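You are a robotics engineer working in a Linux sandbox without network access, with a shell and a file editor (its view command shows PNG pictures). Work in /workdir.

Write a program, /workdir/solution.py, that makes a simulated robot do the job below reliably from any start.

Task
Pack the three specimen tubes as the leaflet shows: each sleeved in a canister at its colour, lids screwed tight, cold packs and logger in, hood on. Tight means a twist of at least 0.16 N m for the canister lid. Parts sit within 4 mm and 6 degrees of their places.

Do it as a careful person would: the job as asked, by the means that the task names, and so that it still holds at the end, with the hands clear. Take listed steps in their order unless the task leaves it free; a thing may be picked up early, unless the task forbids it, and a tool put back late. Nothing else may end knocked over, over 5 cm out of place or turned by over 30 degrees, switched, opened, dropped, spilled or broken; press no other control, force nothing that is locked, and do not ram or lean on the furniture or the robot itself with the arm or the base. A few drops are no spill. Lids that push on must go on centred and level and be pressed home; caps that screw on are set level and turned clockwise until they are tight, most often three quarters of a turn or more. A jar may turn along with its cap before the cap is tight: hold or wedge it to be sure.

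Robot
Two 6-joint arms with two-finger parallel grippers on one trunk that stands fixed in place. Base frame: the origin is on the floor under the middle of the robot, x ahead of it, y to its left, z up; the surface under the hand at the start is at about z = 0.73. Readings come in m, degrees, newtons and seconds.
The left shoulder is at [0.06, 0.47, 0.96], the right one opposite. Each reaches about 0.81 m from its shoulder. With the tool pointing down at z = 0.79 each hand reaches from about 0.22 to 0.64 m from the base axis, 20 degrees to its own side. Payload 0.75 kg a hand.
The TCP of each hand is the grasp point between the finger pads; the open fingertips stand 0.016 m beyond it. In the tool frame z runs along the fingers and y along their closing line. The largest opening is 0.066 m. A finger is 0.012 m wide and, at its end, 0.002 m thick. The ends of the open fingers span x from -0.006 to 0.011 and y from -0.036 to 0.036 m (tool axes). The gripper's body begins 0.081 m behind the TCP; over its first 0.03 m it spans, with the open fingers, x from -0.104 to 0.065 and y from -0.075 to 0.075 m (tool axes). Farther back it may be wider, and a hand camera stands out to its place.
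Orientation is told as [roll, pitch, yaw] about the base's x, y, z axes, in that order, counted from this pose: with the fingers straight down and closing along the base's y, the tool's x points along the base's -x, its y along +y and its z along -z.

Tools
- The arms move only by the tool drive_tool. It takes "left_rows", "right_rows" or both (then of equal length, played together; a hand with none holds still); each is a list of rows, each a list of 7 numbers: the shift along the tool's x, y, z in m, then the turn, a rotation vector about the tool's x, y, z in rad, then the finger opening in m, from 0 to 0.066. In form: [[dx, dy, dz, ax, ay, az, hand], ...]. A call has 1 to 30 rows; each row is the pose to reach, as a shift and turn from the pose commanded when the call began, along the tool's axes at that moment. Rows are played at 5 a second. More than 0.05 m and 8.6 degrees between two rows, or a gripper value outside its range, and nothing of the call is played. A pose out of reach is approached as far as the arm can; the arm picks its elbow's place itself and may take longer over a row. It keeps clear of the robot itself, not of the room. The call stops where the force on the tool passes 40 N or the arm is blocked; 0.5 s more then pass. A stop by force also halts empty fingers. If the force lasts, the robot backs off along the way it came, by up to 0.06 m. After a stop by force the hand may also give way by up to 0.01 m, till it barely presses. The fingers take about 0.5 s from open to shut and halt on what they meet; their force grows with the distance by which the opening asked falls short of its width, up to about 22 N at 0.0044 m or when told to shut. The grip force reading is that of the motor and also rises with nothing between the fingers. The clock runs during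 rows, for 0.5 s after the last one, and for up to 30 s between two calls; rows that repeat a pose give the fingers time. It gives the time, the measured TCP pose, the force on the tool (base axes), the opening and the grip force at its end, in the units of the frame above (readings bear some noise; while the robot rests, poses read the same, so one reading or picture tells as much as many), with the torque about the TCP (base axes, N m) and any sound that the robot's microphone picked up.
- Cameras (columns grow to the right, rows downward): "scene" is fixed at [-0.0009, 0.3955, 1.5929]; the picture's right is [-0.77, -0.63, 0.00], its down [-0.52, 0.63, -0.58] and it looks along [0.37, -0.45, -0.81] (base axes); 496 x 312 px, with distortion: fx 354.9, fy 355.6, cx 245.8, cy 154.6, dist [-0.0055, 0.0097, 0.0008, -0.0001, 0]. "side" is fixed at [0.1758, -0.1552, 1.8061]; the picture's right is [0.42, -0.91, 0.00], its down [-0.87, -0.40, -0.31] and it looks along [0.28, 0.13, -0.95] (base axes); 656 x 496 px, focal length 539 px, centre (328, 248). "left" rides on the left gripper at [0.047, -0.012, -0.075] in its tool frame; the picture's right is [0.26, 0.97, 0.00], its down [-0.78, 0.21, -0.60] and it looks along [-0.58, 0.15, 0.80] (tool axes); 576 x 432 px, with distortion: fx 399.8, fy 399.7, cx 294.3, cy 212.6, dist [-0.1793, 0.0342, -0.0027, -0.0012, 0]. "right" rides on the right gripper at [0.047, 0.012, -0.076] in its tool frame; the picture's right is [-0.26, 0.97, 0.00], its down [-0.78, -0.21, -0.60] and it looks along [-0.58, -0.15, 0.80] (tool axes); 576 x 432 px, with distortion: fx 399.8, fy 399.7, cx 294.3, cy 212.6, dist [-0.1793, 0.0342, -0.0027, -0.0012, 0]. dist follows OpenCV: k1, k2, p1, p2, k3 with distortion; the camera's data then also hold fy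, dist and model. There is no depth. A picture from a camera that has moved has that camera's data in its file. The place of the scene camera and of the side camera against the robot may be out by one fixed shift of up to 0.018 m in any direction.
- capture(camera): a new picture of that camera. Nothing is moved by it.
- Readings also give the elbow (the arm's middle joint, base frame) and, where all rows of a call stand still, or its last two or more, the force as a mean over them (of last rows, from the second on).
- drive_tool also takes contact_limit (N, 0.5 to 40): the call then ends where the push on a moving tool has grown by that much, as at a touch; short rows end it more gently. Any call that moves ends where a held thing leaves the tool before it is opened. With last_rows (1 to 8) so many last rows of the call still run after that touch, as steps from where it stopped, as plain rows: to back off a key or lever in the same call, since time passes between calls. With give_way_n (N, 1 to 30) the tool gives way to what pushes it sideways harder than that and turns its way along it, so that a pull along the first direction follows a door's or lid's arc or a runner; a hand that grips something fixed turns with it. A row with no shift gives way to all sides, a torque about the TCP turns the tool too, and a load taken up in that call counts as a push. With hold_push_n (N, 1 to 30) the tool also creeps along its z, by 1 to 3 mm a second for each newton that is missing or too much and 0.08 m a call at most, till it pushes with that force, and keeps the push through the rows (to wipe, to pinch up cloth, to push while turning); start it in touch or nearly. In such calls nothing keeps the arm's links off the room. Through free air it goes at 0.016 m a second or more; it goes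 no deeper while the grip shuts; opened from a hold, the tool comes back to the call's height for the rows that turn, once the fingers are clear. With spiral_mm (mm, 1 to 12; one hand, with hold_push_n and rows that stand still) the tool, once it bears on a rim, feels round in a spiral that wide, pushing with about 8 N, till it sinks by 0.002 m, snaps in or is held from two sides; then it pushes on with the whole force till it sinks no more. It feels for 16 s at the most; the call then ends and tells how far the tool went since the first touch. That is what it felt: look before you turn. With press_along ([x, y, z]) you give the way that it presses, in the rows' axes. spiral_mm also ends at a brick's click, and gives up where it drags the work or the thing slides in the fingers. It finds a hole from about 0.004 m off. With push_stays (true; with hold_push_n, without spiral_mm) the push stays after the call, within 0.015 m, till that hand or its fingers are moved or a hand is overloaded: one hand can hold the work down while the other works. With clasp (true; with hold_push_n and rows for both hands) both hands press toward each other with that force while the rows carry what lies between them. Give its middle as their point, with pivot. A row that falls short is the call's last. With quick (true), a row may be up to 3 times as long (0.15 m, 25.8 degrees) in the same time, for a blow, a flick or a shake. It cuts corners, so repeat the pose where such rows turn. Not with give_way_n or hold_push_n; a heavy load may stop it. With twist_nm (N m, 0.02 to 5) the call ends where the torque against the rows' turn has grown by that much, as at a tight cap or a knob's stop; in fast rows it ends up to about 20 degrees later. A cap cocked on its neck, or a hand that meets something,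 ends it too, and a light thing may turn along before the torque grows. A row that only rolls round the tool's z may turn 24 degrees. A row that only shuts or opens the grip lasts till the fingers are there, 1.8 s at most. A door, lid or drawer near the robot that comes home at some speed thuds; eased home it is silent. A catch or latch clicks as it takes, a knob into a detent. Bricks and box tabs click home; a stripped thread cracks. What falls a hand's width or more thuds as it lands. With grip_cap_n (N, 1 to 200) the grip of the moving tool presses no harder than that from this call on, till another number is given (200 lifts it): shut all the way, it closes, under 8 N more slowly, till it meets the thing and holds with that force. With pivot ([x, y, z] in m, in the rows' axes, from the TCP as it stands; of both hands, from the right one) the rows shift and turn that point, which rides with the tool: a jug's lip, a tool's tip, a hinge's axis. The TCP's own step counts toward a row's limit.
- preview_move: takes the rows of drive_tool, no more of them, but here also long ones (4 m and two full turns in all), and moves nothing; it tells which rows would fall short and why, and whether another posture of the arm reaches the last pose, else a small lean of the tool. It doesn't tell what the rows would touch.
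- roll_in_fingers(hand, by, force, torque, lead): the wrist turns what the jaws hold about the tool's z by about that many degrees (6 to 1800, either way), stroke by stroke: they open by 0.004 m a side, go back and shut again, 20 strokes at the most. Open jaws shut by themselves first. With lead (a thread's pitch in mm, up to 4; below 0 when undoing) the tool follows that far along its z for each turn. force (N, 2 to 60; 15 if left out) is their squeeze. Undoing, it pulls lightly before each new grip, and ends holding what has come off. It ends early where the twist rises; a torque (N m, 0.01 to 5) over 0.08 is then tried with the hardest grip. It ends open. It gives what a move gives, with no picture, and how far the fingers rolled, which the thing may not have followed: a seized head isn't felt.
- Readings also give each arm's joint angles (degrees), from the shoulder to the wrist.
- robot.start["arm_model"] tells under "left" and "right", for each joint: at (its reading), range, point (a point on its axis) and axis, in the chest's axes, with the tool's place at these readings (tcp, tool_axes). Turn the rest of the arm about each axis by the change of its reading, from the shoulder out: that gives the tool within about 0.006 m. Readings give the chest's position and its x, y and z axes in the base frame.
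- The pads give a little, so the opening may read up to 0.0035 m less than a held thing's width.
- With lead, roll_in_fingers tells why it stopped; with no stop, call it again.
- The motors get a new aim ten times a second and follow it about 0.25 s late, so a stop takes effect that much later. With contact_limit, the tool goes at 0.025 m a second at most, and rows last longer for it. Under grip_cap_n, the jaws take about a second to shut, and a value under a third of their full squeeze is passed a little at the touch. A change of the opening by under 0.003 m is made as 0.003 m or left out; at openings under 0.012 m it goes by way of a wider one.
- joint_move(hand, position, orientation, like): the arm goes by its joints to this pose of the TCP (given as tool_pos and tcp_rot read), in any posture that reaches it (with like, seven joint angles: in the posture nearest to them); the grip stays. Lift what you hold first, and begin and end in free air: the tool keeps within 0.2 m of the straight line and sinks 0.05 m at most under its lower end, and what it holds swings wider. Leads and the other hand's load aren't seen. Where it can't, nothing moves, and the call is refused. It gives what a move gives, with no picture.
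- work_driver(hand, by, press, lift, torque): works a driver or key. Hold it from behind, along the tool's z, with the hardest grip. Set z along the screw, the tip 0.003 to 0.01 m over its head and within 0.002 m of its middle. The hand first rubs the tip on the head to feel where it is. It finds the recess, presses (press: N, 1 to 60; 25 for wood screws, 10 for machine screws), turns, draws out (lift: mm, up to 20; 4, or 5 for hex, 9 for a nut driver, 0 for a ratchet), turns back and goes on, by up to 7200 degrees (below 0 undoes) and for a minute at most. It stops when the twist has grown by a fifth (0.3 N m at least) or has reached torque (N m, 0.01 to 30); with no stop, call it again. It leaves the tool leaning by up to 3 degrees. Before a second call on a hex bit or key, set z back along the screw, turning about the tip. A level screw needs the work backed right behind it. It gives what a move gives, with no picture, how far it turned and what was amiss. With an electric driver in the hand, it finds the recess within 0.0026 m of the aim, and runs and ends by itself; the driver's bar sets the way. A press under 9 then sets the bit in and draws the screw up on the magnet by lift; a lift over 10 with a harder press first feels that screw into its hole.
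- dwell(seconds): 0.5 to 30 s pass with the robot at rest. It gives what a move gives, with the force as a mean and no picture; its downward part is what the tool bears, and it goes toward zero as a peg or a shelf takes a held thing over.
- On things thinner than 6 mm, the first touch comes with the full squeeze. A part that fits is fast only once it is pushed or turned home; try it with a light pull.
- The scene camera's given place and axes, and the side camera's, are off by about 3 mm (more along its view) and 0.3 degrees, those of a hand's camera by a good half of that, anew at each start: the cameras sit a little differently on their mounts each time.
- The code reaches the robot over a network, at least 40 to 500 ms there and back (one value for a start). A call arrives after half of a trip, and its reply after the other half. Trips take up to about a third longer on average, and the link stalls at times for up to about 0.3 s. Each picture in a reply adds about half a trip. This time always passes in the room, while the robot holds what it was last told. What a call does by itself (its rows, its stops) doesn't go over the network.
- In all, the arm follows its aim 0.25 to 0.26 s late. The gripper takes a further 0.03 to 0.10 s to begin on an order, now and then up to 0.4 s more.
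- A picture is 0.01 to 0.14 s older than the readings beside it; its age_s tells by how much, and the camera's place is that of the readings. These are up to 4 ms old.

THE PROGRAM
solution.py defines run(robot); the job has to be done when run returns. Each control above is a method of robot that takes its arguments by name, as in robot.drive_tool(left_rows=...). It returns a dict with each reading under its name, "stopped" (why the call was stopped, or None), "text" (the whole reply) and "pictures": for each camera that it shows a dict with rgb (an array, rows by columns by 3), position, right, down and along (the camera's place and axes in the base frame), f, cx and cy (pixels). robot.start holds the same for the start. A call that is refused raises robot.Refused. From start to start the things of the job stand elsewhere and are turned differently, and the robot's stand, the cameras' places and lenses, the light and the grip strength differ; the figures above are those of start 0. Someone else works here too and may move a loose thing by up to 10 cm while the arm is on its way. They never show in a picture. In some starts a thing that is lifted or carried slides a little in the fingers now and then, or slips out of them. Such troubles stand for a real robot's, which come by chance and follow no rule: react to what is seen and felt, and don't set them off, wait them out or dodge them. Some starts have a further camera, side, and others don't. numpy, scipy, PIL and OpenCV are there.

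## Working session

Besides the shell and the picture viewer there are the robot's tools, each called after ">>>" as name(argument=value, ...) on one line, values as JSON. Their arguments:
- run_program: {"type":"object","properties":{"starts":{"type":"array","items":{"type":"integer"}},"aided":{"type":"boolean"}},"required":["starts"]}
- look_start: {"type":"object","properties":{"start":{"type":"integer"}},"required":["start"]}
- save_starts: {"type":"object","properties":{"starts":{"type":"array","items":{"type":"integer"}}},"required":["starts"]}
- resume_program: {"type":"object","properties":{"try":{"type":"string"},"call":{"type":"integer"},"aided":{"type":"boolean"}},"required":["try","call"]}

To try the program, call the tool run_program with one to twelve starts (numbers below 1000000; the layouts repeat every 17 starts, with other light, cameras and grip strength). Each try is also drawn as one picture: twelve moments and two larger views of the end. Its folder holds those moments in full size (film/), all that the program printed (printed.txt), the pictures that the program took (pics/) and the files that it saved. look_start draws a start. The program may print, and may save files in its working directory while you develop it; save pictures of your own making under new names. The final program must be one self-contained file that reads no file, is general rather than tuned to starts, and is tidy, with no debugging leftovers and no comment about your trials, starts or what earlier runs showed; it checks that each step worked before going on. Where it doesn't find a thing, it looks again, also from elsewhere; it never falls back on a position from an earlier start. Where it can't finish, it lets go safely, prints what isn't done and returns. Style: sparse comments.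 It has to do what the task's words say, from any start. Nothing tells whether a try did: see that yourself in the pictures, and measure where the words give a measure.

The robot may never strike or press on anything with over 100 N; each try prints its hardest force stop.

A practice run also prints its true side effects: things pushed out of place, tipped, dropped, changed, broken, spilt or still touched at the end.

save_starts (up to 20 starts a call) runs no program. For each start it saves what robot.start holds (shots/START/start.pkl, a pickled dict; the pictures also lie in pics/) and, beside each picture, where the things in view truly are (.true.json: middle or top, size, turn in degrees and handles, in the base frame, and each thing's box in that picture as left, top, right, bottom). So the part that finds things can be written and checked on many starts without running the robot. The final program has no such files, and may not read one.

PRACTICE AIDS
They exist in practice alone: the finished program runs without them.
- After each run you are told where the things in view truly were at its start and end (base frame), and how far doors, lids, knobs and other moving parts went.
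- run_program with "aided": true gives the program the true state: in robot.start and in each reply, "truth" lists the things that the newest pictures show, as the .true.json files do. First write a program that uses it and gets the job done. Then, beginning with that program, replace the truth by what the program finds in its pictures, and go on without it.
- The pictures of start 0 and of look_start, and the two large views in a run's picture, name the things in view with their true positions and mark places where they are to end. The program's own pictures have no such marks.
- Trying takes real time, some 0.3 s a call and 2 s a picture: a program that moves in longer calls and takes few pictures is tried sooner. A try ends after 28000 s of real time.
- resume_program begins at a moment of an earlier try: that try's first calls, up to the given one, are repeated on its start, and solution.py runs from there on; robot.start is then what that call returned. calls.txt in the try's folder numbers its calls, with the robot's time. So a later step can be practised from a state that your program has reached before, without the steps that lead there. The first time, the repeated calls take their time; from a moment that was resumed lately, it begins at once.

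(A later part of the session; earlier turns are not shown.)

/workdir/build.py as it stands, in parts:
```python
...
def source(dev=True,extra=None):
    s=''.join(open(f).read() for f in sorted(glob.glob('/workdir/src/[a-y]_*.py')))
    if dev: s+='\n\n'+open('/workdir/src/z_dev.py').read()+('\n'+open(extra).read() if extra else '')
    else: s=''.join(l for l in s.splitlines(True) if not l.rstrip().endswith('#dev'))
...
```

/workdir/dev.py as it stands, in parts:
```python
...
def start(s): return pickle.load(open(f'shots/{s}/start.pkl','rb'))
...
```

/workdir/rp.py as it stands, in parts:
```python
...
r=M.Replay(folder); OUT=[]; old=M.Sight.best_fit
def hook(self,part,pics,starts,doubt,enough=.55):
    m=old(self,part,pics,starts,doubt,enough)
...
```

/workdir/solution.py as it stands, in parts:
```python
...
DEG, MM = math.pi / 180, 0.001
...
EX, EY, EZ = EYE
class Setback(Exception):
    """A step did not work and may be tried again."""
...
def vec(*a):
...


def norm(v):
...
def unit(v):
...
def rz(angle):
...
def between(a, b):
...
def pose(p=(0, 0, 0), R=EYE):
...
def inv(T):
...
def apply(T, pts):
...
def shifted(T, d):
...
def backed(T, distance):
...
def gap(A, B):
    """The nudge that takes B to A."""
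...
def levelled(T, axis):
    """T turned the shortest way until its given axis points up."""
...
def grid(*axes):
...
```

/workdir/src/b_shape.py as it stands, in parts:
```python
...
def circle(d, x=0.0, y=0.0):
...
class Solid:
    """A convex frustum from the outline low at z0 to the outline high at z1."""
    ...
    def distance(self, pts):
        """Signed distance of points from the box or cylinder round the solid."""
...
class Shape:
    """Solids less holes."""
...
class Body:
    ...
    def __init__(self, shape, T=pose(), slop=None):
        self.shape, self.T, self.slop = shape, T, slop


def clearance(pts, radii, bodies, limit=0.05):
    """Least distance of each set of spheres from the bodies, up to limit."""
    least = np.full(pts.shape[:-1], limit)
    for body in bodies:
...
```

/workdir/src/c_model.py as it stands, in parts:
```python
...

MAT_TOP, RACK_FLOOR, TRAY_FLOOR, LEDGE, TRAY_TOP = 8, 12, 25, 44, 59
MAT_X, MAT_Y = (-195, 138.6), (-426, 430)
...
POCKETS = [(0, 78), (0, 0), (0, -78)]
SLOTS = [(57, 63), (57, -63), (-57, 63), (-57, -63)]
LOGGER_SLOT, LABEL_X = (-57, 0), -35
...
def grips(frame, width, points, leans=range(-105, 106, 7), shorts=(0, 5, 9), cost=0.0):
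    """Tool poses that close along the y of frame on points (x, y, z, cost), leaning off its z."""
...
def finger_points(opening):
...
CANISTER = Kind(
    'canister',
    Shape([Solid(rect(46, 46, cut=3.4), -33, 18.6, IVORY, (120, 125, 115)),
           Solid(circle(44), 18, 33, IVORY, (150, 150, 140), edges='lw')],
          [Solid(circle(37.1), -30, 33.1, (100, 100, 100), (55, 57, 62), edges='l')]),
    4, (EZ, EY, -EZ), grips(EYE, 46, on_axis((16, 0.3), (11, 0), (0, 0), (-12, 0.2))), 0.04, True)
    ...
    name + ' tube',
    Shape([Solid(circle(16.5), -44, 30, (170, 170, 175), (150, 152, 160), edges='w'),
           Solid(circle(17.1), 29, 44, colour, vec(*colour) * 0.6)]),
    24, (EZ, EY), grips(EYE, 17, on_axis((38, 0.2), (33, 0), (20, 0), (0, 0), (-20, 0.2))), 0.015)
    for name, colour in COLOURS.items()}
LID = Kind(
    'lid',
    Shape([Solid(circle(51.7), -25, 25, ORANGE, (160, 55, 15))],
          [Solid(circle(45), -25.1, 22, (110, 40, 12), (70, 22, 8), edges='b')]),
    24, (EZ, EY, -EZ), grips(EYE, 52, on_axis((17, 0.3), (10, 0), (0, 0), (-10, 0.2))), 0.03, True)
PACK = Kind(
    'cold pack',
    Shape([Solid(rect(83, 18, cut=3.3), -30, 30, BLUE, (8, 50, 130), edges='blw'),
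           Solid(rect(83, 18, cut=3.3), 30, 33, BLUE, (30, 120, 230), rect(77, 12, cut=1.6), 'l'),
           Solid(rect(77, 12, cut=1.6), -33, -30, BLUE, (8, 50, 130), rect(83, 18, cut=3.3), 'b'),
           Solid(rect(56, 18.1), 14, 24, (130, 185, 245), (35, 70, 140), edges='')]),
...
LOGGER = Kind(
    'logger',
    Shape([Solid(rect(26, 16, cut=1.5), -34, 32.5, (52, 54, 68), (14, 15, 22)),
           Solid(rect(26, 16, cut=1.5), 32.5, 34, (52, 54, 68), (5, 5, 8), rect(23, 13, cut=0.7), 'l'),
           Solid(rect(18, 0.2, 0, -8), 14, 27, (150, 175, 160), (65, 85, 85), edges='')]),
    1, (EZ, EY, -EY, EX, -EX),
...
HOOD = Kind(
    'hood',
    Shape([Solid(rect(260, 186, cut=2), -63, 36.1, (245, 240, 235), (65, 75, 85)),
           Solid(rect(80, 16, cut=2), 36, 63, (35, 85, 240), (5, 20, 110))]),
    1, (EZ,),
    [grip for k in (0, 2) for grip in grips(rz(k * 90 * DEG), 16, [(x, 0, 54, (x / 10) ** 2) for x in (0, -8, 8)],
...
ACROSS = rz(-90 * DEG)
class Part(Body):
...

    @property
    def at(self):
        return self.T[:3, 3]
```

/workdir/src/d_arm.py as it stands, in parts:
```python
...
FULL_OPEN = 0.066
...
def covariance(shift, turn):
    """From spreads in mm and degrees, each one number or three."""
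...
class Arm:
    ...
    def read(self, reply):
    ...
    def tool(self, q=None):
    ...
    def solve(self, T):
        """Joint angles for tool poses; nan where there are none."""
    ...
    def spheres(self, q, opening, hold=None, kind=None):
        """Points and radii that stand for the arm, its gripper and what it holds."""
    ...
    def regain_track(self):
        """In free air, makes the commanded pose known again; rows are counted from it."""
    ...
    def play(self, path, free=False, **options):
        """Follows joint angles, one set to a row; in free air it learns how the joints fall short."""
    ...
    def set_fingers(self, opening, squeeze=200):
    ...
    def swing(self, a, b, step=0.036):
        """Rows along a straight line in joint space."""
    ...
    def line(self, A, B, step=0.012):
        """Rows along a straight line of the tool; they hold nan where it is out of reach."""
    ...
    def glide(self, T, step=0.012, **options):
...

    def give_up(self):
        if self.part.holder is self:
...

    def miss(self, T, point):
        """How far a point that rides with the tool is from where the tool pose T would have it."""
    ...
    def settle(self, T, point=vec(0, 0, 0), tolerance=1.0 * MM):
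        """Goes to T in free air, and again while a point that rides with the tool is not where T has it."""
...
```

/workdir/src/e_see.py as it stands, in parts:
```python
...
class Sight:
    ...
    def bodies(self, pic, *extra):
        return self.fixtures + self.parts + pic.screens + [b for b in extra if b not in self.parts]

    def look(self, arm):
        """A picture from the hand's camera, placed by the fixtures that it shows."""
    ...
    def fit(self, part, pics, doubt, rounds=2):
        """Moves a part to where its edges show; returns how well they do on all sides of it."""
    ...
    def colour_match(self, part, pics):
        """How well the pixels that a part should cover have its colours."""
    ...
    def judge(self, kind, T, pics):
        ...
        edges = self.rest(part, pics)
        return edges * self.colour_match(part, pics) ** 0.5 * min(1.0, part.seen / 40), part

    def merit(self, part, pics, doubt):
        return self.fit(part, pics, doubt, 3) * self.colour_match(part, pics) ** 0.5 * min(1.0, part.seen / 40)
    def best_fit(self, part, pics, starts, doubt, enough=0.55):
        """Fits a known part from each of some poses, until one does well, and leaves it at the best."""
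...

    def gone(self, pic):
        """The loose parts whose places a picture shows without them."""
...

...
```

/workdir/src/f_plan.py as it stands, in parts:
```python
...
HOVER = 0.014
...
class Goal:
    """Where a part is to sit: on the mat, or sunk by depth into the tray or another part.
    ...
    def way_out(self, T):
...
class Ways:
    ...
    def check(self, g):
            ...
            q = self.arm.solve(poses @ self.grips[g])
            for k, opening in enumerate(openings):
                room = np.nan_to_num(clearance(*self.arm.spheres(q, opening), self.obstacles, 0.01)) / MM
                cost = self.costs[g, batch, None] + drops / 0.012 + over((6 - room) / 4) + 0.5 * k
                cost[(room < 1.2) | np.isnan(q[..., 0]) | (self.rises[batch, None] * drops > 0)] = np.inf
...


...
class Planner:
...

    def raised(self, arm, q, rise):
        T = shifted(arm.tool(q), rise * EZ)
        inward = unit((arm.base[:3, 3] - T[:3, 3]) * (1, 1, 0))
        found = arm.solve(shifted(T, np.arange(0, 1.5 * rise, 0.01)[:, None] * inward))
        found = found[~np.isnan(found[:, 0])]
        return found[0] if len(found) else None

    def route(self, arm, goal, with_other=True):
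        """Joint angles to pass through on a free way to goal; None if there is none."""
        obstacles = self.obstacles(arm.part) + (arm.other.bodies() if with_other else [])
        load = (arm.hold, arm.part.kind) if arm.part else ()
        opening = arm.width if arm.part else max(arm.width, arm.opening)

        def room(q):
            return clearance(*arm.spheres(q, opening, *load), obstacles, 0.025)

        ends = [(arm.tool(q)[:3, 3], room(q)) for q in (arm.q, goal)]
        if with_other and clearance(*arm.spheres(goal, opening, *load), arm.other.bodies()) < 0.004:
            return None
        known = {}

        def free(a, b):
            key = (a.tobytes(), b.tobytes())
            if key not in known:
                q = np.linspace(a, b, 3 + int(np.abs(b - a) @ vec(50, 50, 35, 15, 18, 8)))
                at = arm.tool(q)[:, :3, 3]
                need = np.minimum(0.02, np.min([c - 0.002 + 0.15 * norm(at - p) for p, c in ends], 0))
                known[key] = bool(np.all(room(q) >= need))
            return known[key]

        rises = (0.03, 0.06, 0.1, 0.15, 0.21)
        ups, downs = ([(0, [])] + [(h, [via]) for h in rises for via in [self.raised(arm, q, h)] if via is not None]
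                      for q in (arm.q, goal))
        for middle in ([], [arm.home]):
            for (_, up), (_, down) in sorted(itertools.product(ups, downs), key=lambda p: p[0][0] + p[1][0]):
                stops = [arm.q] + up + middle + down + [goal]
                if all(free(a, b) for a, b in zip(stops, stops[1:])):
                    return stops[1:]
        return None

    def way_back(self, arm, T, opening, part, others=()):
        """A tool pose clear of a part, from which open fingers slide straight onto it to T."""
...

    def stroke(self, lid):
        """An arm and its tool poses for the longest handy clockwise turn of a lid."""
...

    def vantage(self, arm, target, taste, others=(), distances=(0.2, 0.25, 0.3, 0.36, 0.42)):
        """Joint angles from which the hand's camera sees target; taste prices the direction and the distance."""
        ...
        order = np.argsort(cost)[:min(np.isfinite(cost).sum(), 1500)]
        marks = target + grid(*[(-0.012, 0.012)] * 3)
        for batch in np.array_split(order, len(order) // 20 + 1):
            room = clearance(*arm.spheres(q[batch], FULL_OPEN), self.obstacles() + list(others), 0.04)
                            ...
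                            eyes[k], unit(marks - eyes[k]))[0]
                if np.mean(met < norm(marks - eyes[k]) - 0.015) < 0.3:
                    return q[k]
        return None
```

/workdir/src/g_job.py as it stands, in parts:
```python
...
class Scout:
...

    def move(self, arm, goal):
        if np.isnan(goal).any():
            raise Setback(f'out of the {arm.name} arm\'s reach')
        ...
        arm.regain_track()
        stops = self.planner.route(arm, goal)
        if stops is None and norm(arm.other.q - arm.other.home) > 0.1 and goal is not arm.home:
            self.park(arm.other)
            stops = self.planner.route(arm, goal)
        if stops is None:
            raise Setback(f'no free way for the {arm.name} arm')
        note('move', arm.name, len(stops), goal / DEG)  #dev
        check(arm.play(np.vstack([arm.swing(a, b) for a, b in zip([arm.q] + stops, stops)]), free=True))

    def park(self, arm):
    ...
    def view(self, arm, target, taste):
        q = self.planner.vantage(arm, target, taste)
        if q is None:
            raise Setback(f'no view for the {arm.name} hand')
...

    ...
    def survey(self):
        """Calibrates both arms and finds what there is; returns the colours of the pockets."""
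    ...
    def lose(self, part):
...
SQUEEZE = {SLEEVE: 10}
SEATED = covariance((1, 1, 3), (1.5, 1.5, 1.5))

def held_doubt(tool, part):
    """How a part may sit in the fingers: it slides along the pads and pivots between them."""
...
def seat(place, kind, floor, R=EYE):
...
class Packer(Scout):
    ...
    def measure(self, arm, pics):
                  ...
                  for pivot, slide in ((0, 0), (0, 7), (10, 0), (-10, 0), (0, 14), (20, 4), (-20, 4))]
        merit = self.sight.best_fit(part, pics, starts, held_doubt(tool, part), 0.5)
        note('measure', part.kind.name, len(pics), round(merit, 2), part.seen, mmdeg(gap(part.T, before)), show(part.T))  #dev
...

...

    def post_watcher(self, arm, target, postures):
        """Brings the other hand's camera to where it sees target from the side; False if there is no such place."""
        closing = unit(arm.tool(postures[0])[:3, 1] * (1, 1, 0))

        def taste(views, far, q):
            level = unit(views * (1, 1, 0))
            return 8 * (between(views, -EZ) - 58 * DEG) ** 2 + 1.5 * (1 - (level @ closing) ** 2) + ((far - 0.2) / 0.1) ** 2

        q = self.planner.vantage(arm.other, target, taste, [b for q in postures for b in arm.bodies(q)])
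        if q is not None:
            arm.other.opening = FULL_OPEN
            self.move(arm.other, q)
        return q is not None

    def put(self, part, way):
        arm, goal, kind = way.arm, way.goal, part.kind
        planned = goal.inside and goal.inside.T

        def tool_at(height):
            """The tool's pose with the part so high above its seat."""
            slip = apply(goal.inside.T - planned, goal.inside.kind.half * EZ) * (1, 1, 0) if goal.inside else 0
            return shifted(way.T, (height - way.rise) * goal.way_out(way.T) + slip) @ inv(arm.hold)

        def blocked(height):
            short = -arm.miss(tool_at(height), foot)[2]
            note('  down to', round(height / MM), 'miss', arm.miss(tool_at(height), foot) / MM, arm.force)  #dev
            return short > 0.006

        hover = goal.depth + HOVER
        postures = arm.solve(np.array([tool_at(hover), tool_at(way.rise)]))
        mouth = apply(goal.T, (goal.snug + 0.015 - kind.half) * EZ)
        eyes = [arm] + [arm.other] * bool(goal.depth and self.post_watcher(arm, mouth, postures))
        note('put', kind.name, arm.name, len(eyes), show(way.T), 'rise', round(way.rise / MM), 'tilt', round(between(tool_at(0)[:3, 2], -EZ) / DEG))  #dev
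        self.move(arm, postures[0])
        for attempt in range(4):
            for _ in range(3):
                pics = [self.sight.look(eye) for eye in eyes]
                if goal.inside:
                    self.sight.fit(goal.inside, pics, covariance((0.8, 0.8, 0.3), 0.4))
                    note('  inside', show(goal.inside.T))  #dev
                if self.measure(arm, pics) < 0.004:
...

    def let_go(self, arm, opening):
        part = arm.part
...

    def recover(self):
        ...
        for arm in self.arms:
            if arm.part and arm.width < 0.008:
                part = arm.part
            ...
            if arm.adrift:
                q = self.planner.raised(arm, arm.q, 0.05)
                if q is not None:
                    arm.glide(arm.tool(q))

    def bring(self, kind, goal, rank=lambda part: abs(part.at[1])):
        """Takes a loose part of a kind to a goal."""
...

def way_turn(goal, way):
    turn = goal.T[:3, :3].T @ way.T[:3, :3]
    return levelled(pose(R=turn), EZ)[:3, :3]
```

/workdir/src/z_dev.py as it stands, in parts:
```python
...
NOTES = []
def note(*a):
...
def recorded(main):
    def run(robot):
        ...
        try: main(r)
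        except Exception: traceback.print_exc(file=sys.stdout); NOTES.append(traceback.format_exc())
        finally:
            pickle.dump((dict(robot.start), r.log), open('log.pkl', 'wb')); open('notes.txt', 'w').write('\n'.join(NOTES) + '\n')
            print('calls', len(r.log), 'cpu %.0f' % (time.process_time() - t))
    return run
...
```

View /workdir/v/a.png

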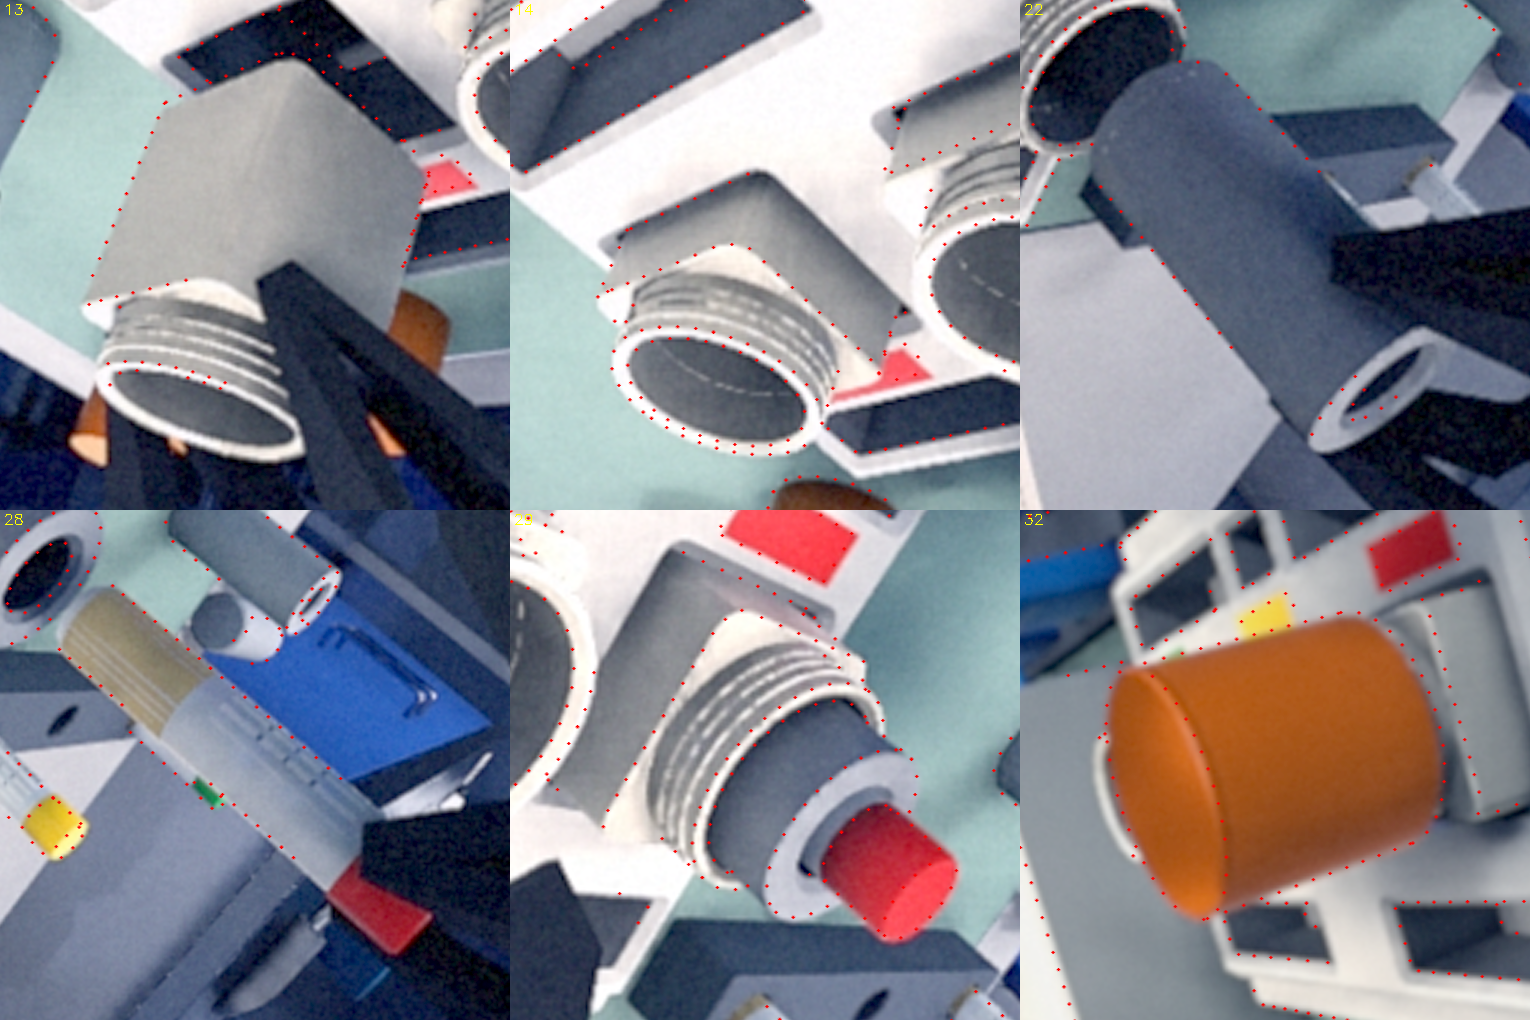

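```bash
cd /workdir && python - <<'E'
s=open('src/c_model.py').read()
s=s.replace("MAT_TOP, RACK_FLOOR, TRAY_FLOOR, LEDGE, TRAY_TOP = 8, 12, 25, 44, 59","MAT_TOP, RACK_FLOOR, TRAY_FLOOR, LEDGE, TRAY_TOP = 8, 12, 24, 44, 59")
s=s.replace("""    Shape([Solid(circle(16.5), -44, 30, (170, 170, 175), (150, 152, 160), edges='w'),
           Solid(circle(17.1), 29, 44, colour, vec(*colour) * 0.6)]),
""","""    Shape([Solid(circle(16.5), -42, -13, (150, 135, 95), (115, 105, 80), edges='w'),
           Solid(circle(13), -44, -42, (150, 135, 95), (115, 105, 80), circle(16.5), 'b'),
           Solid(circle(16.5), -13, 30, (170, 170, 175), (135, 140, 155), edges='w'),
           Solid(circle(17.1), 29, 44, colour, vec(*colour) * 0.6)]),
""")
open('src/c_model.py','w').write(s)

s=open('src/f_plan.py').read()
s=s.replace("""            for k, opening in enumerate(openings):
                room = np.nan_to_num(clearance(*self.arm.spheres(q, opening), self.obstacles, 0.01)) / MM
""","""            shut = clearance(apply(poses @ self.grips[g], finger_points(self.widths[g])), 0.0, self.obstacles, 0.01)
            for k, opening in enumerate(openings):
                room = np.nan_to_num(np.minimum(shut, clearance(*self.arm.spheres(q, opening), self.obstacles, 0.01))) / MM
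""")
a=s.index("    def raised(self"); b=s.index("    def way_back(")
s=s[:a]+'''    def raised(self, arm, q, rise):
        """A tool pose higher than at q, drawn in as far as the arm needs; None if there is none."""
        T = shifted(arm.tool(q), rise * EZ)
        inward = unit((arm.base[:3, 3] - T[:3, 3]) * (1, 1, 0))
        found = shifted(T, np.arange(0, 1.5 * rise, 0.01)[:, None] * inward)
        found = found[~np.isnan(arm.solve(found)[:, 0])]
        return found[0] if len(found) else None

    def route(self, arm, goal):
        """Rows of joint angles on a free way to goal: straight up, across and straight down; None if there is none."""
        obstacles = self.obstacles(arm.part) + arm.other.bodies()
        load = (arm.hold, arm.part.kind) if arm.part else ()
        opening = arm.width if arm.part else max(arm.width, arm.opening)

        def room(q):
            return clearance(*arm.spheres(q, opening, *load), obstacles, 0.025)

        def climbs(q):
            """Ways up from q, each with its cost and the room at its top."""
            here = room(q)
            found = [(0.0, q[None], here)]
            for rise in (0.025, 0.05, 0.08, 0.12, 0.17, 0.23):
                T = self.raised(arm, q, rise)
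                rows = np.full((1, 6), np.nan) if T is None else arm.line(arm.tool(q), T, 0.02)
                rooms = room(rows) if not np.isnan(rows).any() else [-1]
                if min(rooms) > min(here - 0.002, 0.006):
                    found.append((rise, np.vstack([q, rows]), rooms[-1]))
            return found

        def free(a, b, near_a, near_b):
            q = np.linspace(a, b, 3 + int(np.abs(b - a) @ vec(50, 50, 35, 15, 18, 8)))
            at = arm.tool(q)[:, :3, 3]
            need = np.minimum(near_a - 0.002 + 0.2 * norm(at - at[0]), near_b - 0.002 + 0.2 * norm(at - at[-1]))
            return np.all(room(q) >= np.minimum(need, 0.02))

        if clearance(*arm.spheres(goal, opening, *load), arm.other.bodies()) < 0.004:
            return None
        ups, downs = climbs(arm.q), climbs(goal)
        pairs = sorted(itertools.product(ups, downs), key=lambda p: sum(rise - 6 * min(r, 0.015) for rise, _, r in p))
        for (_, up, a), (_, down, b) in pairs:
            if free(up[-1], down[-1], a, b):
                return np.vstack([up[1:], arm.swing(up[-1], down[-1]), down[-2::-1]])
        for via in (arm.home, self.tucked(arm, goal), self.tucked(arm, arm.q)):
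            up = next((rows for _, rows, r in ups if free(rows[-1], via, r, 0.025)), None)
            down = next((rows for _, rows, r in downs if free(via, rows[-1], 0.025, r)), None)
            if up is not None and down is not None:
                return np.vstack([up[1:], arm.swing(up[-1], via), arm.swing(via, down[-1]), down[-2::-1]])
        return None

    def tucked(self, arm, q):
        return np.r_[q[0], arm.home[1:3], q[3] / 2, (q[4] + arm.home[4]) / 2, q[5]]

'''+s[b:]
open('src/f_plan.py','w').write(s)

s=open('src/e_see.py').read()
s=s.replace("self.colour_match(part, pics) ** 0.5 * min(1.0, part.seen / 40)\n\n    def best_fit(self, part, pics, starts, doubt, enough=0.55):","self.colour_match(part, pics) ** 0.15 * min(1.0, part.seen / 40)\n\n    def best_fit(self, part, pics, starts, doubt, enough=0.72):")
s=s.replace("""    def gone(self""","""    def follow(self, body, pics, doubt):
        \"\"\"Updates the pose of something that can only have shifted a little.\"\"\"
        T = body.T
        if self.fit(body, pics, doubt) < 0.4:
            body.T = T

    def gone(self""")
s=s.replace("self.fixtures + self.parts + pic.screens + [b for b in extra if b not in self.parts]","list(dict.fromkeys(self.fixtures + self.parts + pic.screens + list(extra)))")
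open('src/e_see.py','w').write(s)

s=open('src/b_shape.py').read()
s=s.replace("""        self.shape, self.T, self.slop = shape, T, slop
""","""        self.shape, self.T, self.slop = shape, T, slop

    @property
    def at(self):
        return self.T[:3, 3]
""")
open('src/b_shape.py','w').write(s)
s=open('src/c_model.py').read()
s=s.replace("""
    @property
    def at(self):
        return self.T[:3, 3]
""","")
open('src/c_model.py','w').write(s)

s=open('src/g_job.py').read()
s=s.replace("""        stops = self.planner.route(arm, goal)
        if stops is None and norm(arm.other.q - arm.other.home) > 0.1 and goal is not arm.home:
            self.park(arm.other)
            stops = self.planner.route(arm, goal)
        if stops is None:
            raise Setback(f'no free way for the {arm.name} arm')
        note('move', arm.name, len(stops), goal / DEG)  #dev
        check(arm.play(np.vstack([arm.swing(a, b) for a, b in zip([arm.q] + stops, stops)]), free=True))
""","""        rows = self.planner.route(arm, goal)
        if rows is None and may_ask:
            self.move(arm.other, arm.other.home, False)
            rows = self.planner.route(arm, goal)
        if rows is None:
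            raise Setback(f'no free way for the {arm.name} arm')
        note('move', arm.name, len(rows), goal / DEG)  #dev
        check(arm.play(rows, free=True))
""").replace("""    def move(self, arm, goal):
""","""    def move(self, arm, goal, may_ask=True):
        \"\"\"Goes to joint angles through free air; it may ask the other arm to make room.\"\"\"
""")
s=s.replace("held_doubt(tool, part), 0.5)","held_doubt(tool, part))")
a=s.index("    def post_watcher("); b=s.index("    def let_go(")
s=s[:a]+'''    def post_watcher(self, arm, target, postures):
        """Brings the other hand's camera to where it sees target from the side; False if it can't get there."""
        closing = unit(arm.tool()[:3, 1] * (1, 1, 0))
        watcher = arm.other

        def taste(views, far, q):
            across = 1 - (unit(views * (1, 1, 0)) @ closing) ** 2
            return 8 * (between(views, -EZ) - 55 * DEG) ** 2 + 1.2 * across + ((far - 0.2) / 0.1) ** 2

        watcher.opening = FULL_OPEN
        bodies = [body for q in postures for body in arm.bodies(q)]
        for q in self.planner.vantages(watcher, target, taste, bodies):
            if q is watcher.q or self.planner.route(watcher, q) is not None:
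                self.move(watcher, q, False)
                return True
        return False

    def put(self, part, way):
        arm, goal, kind = way.arm, way.goal, part.kind
        base, planned = goal.inside, goal.inside and goal.inside.T
        mouth = apply(goal.T, (goal.snug - kind.half) * EZ)

        def slip():
            """How far the mouth of the hole lies from where the goal has it."""
            return (apply(base.T @ inv(planned), mouth) - mouth) * (1, 1, 0) if base else np.zeros(3)

        def tool_at(height, aside=0):
            """The tool's pose with the part so high above its seat."""
            return shifted(way.T, (height - way.rise) * goal.way_out(way.T) + slip() + aside) @ inv(arm.hold)

        def sinks(height, aside=0):
            stopped = arm.glide(tool_at(height, aside), 0.005)
            short = arm.miss(tool_at(height, aside), apply(arm.hold, -kind.half * EZ))
            note('  down to', round(height / MM), 'miss', short / MM, arm.force, stopped)  #dev
            if stopped and not arm.holds():
                raise Setback(stopped)
            return not stopped and short[2] > -0.006

        def enters(aside):
            check(arm.settle(tool_at(goal.snug + 0.006, aside), apply(arm.hold, -kind.half * EZ)))
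            return sinks(max(way.rise, goal.snug - 0.013), aside)

        hover = goal.depth + HOVER
        self.move(arm, arm.solve(tool_at(hover)))
        postures = [arm.q, arm.solve(tool_at(way.rise)), arm.solve(backed(tool_at(way.rise), 0.04))]
        eyes = [arm] + [arm.other] * bool(base and self.post_watcher(arm, mouth + 0.015 * EZ, postures))
        note('put', kind.name, arm.name, len(eyes), show(way.T), 'rise', round(way.rise / MM), 'tilt', round(between(tool_at(0)[:3, 2], -EZ) / DEG))  #dev
        for attempt in range(3):
            for _ in range(3):
                pics = [self.sight.look(eye) for eye in eyes]
                if base:
                    self.sight.follow(base, pics, NUDGED)
                    note('  inside', show(base.T))  #dev
                if self.measure(arm, pics) < 0.003:
                    break
                check(arm.glide(tool_at(hover), free=True))
            around = 0.0018 * rz((np.arange(4) * 90 + 45 * attempt) * DEG)[:, :, 0]
            if any(enters(aside) for aside in [0, *around[:4 * attempt]]):
                if way.rise >= goal.snug - 0.013 or sinks(way.rise):
                    break
            check(arm.glide(tool_at(hover)))
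            arm.regain_track()
        else:
            raise Setback(f'the {kind.name} does not go in')
        self.let_go(arm, way.opening)
        pics = [self.sight.look(eye) for eye in eyes]
        seated = pose(goal.T[:3, 3] + slip(), levelled(way.T, EZ)[:3, :3])
        starts = [shifted(seated, height * EZ) for height in np.arange(0, way.rise + 0.012, 0.007)]
        merit = self.sight.best_fit(part, pics, starts, SEATED)
        note('left', kind.name, round(merit, 2), part.seen, mmdeg(gap(part.T, seated)))  #dev
        if merit < 0.3:
            self.lose(part)
            raise Setback(f'the {kind.name} is not where it was left')

'''+s[b:]
s=s[:s.index("\n\ndef way_turn")]
s=s.replace("""            if arm.part and arm.width < 0.008:""","""            if arm.part and not arm.holds():""")
s=s.replace("""                q = self.planner.raised(arm, arm.q, 0.05)
                if q is not None:
                    arm.glide(arm.tool(q))
""","""                T = self.planner.raised(arm, arm.q, 0.05)
                if T is not None:
                    arm.glide(T)
""")
s=s.replace("SEATED = covariance((1, 1, 3), (1.5, 1.5, 1.5))","SEATED = covariance((1, 1, 3), 1.5)\nNUDGED = covariance((0.8, 0.8, 0.2), (0.15, 0.15, 0.4))")
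s=s.replace("""        q = self.planner.vantage(arm, target, taste)
""","""        q = next(self.planner.vantages(arm, target, taste), None)
""")
open('src/g_job.py','w').write(s)

s=open('src/f_plan.py').read()
s=s.replace("def vantage(self","def vantages(self")
s=s.replace("""        \"\"\"Joint angles from which the hand's camera sees target; taste prices the direction and the distance.\"\"\"""","""        \"\"\"A few joint angles from which the hand's camera sees target; taste prices direction and distance.\"\"\"""")
s=s.replace("""        marks = target + grid(*[(-0.012, 0.012)] * 3)
""","""        marks, given = target + grid(*[(-0.012, 0.012)] * 3), []
""")
s=s.replace("""                if np.mean(met < norm(marks - eyes[k]) - 0.015) < 0.3:
                    return q[k]
        return None
""","""                if np.mean(met < norm(marks - eyes[k]) - 0.015) < 0.3 and all(norm(eyes[k] - e) > 0.05 for e in given):
                    yield arm.q if k == len(q) - 1 else q[k]
                    given.append(eyes[k])
                    if len(given) > 4:
                        return
""")
open('src/f_plan.py','w').write(s)
s=open('src/d_arm.py').read()
s=s.replace("""    def give_up(self):""","""    def holds(self):
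        return self.part is not None and self.width > 0.008

    def give_up(self):""")
open('src/d_arm.py','w').write(s)
E
sed -i 's/enough=.55/enough=.72/' rp.py
cat > x3.py <<'E'
def main(robot):
    J = Packer(robot); J.survey(); tray = J.sight.tray
    c = J.bring(CANISTER, Goal(seat(POCKETS[1], CANISTER, TRAY_FLOOR), .035, .012, tray))
    o = np.array([t['centre'] for t in robot.start['truth'] if 'logger' in t['name']][0]) - (-.155, -.06, .046)
    tl = np.array([t['centre'] for t in robot.start['truth'] if 'lid' in t['name']][0]) - o
    lid = J.bring(LID, Goal(seat(c.at[:2] / MM, LID, 80), .042, 0, c, snug=.011), lambda p: norm(p.at - tl))
    for squeeze, twist in [(8, .25)] * 5 + [(8, 2), (12, 2), (16, 2), (200, 2)]:
        arm, tools = J.planner.stroke(lid); arm.opening = FULL_OPEN
        J.move(arm, arm.solve(shifted(tools[0], .03 * EZ))); pic = J.sight.look(arm); T = lid.T
        m = J.sight.merit(lid, [pic], SEATED); tr = [(t['centre'], t['yaw'], t['tilt']) for t in robot.log[-1][2].get('truth', []) if 'lid' in t['name']]
        tools = shifted(tools, (lid.at - T[:3, 3]) * (1, 1, 0)); arm.settle(tools[0]); arm.set_fingers(0, squeeze); w = arm.width; R0 = arm.tool(); m0 = arm.moment
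        st = arm.play(arm.solve(shifted(tools, -.004 * EZ)), twist_nm=twist); rep = robot.log[-1][2]
        note('STROKE', squeeze, twist, arm.name, 'tilt %.0f' % (between(tools[0][:3, 2], -EZ) / DEG), len(tools) * 6 - 6, 'before z %.1f' % (lid.at[2] / MM), tr, 'w %.1f g %.1f' % (w / MM, rep[arm.name + '_grip_force']), mmdeg(gap(arm.tool(), R0)), m0, arm.moment, st, [l for l in rep['text'].split('\n') if not l.startswith(('left_', 'right_', 'chest', 'clock'))])
        arm.set_fingers(FULL_OPEN); arm.glide(shifted(arm.tool(), .03 * EZ))
    for p in sorted(SLOTS, key=lambda p: -p[1])[:2]:
        J.bring(PACK, Goal(seat(p, PACK, TRAY_FLOOR, ACROSS), .035, .02, tray, True), lambda p: abs(p.T[2, 2]))
    J.bring(LOGGER, Goal(seat(LOGGER_SLOT, LOGGER, TRAY_FLOOR, ACROSS), .035, .02, tray))
    hood = [p for p in J.sight.parts if p.kind is HOOD][0]
    if hood.T[1, 0] > 0: hood.T = hood.T @ pose(R=rz(math.pi))
    J.bring(HOOD, Goal(seat((0, 0), HOOD, LEDGE, ACROSS), .09, 0, tray, snug=.015))
    for a in J.arms: J.park(a)
run = recorded(main)
E
python - <<'E'
s=open('/workdir/src/z_dev.py').read()
s=s.replace("except Exception: traceback.print_exc(file=sys.stdout); NOTES","except Exception as e: print('CRASH', repr(e)[:100]); NOTES")
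s=s.replace("print('calls', len(r.log), 'cpu %.0f' % (time.process_time() - t))","print('cpu %.0f' % (time.process_time() - t), 'setbacks', sum('SETBACK' in n for n in NOTES))")
open('/workdir/src/z_dev.py','w').write(s)
E
cat > n.sh <<'E'
#!/bin/bash
grep -v '^#\|^servo\|^seed\|^homes\|flip\|^calib\|^move\|^found\|^settle\|^at grip' /workdir/runs/$1/notes.txt | sed 's/  */ /g'
E
chmod +x n.sh; python build.py x3.py; python -m pyflakes solution.py 2>/dev/null | head
```

```text
2076 lines
```

>>> run_program(starts=[0,2,9], aided=true)

```text
start 0: the program ran to its end; ended at 961 s after 332 calls; force stops 0; side effects: none; picture: runs/006_start0/film.png
truly, at the start (base frame, m): square canister middle [0.405, 0.3, 0.771], turned -90.0 degrees; absorbent sleeve middle [0.468, 0.313, 0.776], turned -30.0 degrees; red capped specimen tube middle [0.56, 0.22, 0.786], turned -90.0 degrees; square canister middle [0.405, 0.22, 0.771], turned -90.0 degrees; absorbent sleeve middle [0.506, 0.216, 0.776], turned 169.0 degrees; yellow capped specimen tube middle [0.56, 0.14, 0.786], turned -90.0 degrees; square canister middle [0.41, 0.106, 0.771], turned 117.0 degrees; absorbent sleeve middle [0.508, 0.145, 0.776], turned -124.0 degrees; green capped specimen tube middle [0.56, 0.3, 0.786], turned -90.0 degrees; slim cold pack middle [0.302, -0.413, 0.775], turned -90.0 degrees; slim cold pack middle [0.302, -0.297, 0.775], turned -90.0 degrees; slim cold pack middle [0.358, -0.413, 0.775], turned -90.0 degrees; slim cold pack middle [0.358, -0.297, 0.775], turned -90.0 degrees; temperature logger middle [0.3, -0.13, 0.776], turned -90.0 degrees; shipper hood middle [0.495, -0.365, 0.801], turned -90.0 degrees; canister lid middle [0.32, 0.3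, 0.763], turned -90.0 degrees
truly, at the end (base frame, m): square canister middle [0.405, 0.3, 0.771], turned -90.0 degrees; absorbent sleeve middle [0.468, 0.313, 0.776], turned -30.0 degrees; red capped specimen tube middle [0.56, 0.22, 0.786], turned -90.0 degrees; square canister middle [0.405, 0.22, 0.771], turned -90.0 degrees; absorbent sleeve middle [0.506, 0.216, 0.776], turned 169.0 degrees; yellow capped specimen tube middle [0.56, 0.14, 0.786], turned -90.0 degrees; square canister middle [0.456, -0.069, 0.787], turned 180.0 degrees; absorbent sleeve middle [0.508, 0.145, 0.776], turned -124.0 degrees; green capped specimen tube middle [0.56, 0.3, 0.786], turned -90.0 degrees; slim cold pack middle [0.398, -0.007, 0.787], turned 89.0 degrees; slim cold pack middle [0.302, -0.297, 0.775], turned -90.0 degrees; slim cold pack middle [0.512, -0.006, 0.787], turned -89.0 degrees; slim cold pack middle [0.357, -0.298, 0.775], turned -90.0 degrees; temperature logger middle [0.399, -0.069, 0.788], turned -90.0 degrees; shipper hood middle [0.495, -0.365, 0.801], turned -90.0 degrees; canister lid middle [0.456, -0.069, 0.832], turned -84.0 degrees
CRASH Setback('the hood is no longer where it was')
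cpu 105 setbacks 10

start 2: the program ran to its end; ended at 816 s after 303 calls; force stops 0; side effects: none; picture: runs/006_start2/film.png
truly, at the start (base frame, m): square canister middle [0.455, 0.25, 0.771], turned -90.0 degrees; absorbent sleeve middle [0.524, 0.282, 0.776], turned 12.0 degrees; red capped specimen tube middle [0.61, 0.17, 0.786], turned -90.0 degrees; square canister middle [0.455, 0.17, 0.771], turned -90.0 degrees; absorbent sleeve middle [0.535, 0.17, 0.776], turned -90.0 degrees; yellow capped specimen tube middle [0.61, 0.09, 0.786], turned -90.0 degrees; square canister middle [0.471, 0.058, 0.771], turned 119.0 degrees; absorbent sleeve middle [0.56, 0.055, 0.776], turned 43.0 degrees; green capped specimen tube middle [0.61, 0.25, 0.786], turned -90.0 degrees; slim cold pack middle [0.348, -0.599, 0.739], turned -3.0 degrees; slim cold pack middle [0.352, -0.347, 0.775], turned -90.0 degrees; slim cold pack middle [0.408, -0.463, 0.775], turned -90.0 degrees; slim cold pack middle [0.408, -0.347, 0.775], turned -90.0 degrees; temperature logger middle [0.35, -0.18, 0.776], turned -90.0 degrees; shipper hood middle [0.545, -0.415, 0.801], turned -90.0 degrees; canister lid middle [0.371, 0.282, 0.763], turned 151.0 degrees
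truly, at the end (base frame, m): square canister middle [0.455, 0.25, 0.771], turned -90.0 degrees; absorbent sleeve middle [0.524, 0.282, 0.776], turned 12.0 degrees; red capped specimen tube middle [0.61, 0.17, 0.786], turned -90.0 degrees; square canister middle [0.455, 0.17, 0.771], turned -90.0 degrees; absorbent sleeve middle [0.535, 0.17, 0.776], turned -90.0 degrees; yellow capped specimen tube middle [0.61, 0.09, 0.786], turned -90.0 degrees; square canister middle [0.505, -0.12, 0.787], turned 90.0 degrees; absorbent sleeve middle [0.56, 0.055, 0.776], turned 43.0 degrees; green capped specimen tube middle [0.61, 0.25, 0.786], turned -90.0 degrees; slim cold pack middle [0.562, -0.057, 0.787], turned 90.0 degrees; slim cold pack middle [0.352, -0.347, 0.775], turned -90.0 degrees; slim cold pack middle [0.408, -0.463, 0.775], turned -90.0 degrees; slim cold pack middle [0.447, -0.058, 0.787], turned -90.0 degrees; temperature logger middle [0.356, -0.034, 0.746], turned -82.0 degrees; shipper hood middle [0.545, -0.415, 0.801], turned -90.0 degrees; canister lid middle [0.505, -0.12, 0.832], turned -135.0 degrees
CRASH Setback('no logger can be brought')
cpu 145 setbacks 6

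start 9: the program ran to its end; ended at 543 s after 186 calls; force stops 0; side effects: ship pack is still touched; picture: runs/006_start9/film.png
truly, at the start (base frame, m): square canister middle [0.471, 0.305, 0.771], turned 24.0 degrees; absorbent sleeve middle [0.553, 0.311, 0.776], turned -36.0 degrees; red capped specimen tube middle [0.61, 0.22, 0.786], turned -90.0 degrees; square canister middle [0.455, 0.22, 0.771], turned -90.0 degrees; absorbent sleeve middle [0.522, 0.212, 0.776], turned -146.0 degrees; yellow capped specimen tube middle [0.61, 0.14, 0.786], turned -90.0 degrees; square canister middle [0.46, 0.11, 0.771], turned -32.0 degrees; absorbent sleeve middle [0.553, 0.109, 0.776], turned -38.0 degrees; green capped specimen tube middle [0.61, 0.3, 0.786], turned -90.0 degrees; slim cold pack middle [0.264, -0.432, 0.739], turned 76.0 degrees; slim cold pack middle [0.352, -0.297, 0.775], turned -90.0 degrees; slim cold pack middle [0.408, -0.413, 0.775], turned -90.0 degrees; slim cold pack middle [0.408, -0.297, 0.775], turned -90.0 degrees; temperature logger middle [0.35, -0.13, 0.776], turned -90.0 degrees; shipper hood middle [0.545, -0.365, 0.801], turned -90.0 degrees; canister lid middle [0.349, 0.327, 0.763], turned -141.0 degrees
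truly, at the end (base frame, m): square canister middle [0.471, 0.305, 0.771], turned 24.0 degrees; absorbent sleeve middle [0.553, 0.311, 0.776], turned -36.0 degrees; red capped specimen tube middle [0.61, 0.22, 0.786], turned -90.0 degrees; square canister middle [0.455, 0.22, 0.771], turned -90.0 degrees; absorbent sleeve middle [0.522, 0.212, 0.776], turned -146.0 degrees; yellow capped specimen tube middle [0.61, 0.14, 0.786], turned -90.0 degrees; square canister middle [0.505, -0.07, 0.787], turned -90.0 degrees; absorbent sleeve middle [0.553, 0.109, 0.776], turned -38.0 degrees; green capped specimen tube middle [0.61, 0.3, 0.786], turned -90.0 degrees; slim cold pack middle [0.319, 0.007, 0.97], turned 72.0 degrees; slim cold pack middle [0.352, -0.297, 0.775], turned -90.0 degrees; slim cold pack middle [0.408, -0.413, 0.775], turned -90.0 degrees; slim cold pack middle [0.408, -0.297, 0.775], turned -90.0 degrees; temperature logger middle [0.35, -0.13, 0.776], turned -90.0 degrees; shipper hood middle [0.545, -0.365, 0.801], turned -90.0 degrees; canister lid middle [0.505, -0.07, 0.832], turned -33.0 degrees
CRASH Setback('no free way for the right arm')
cpu 56 setbacks 6
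```

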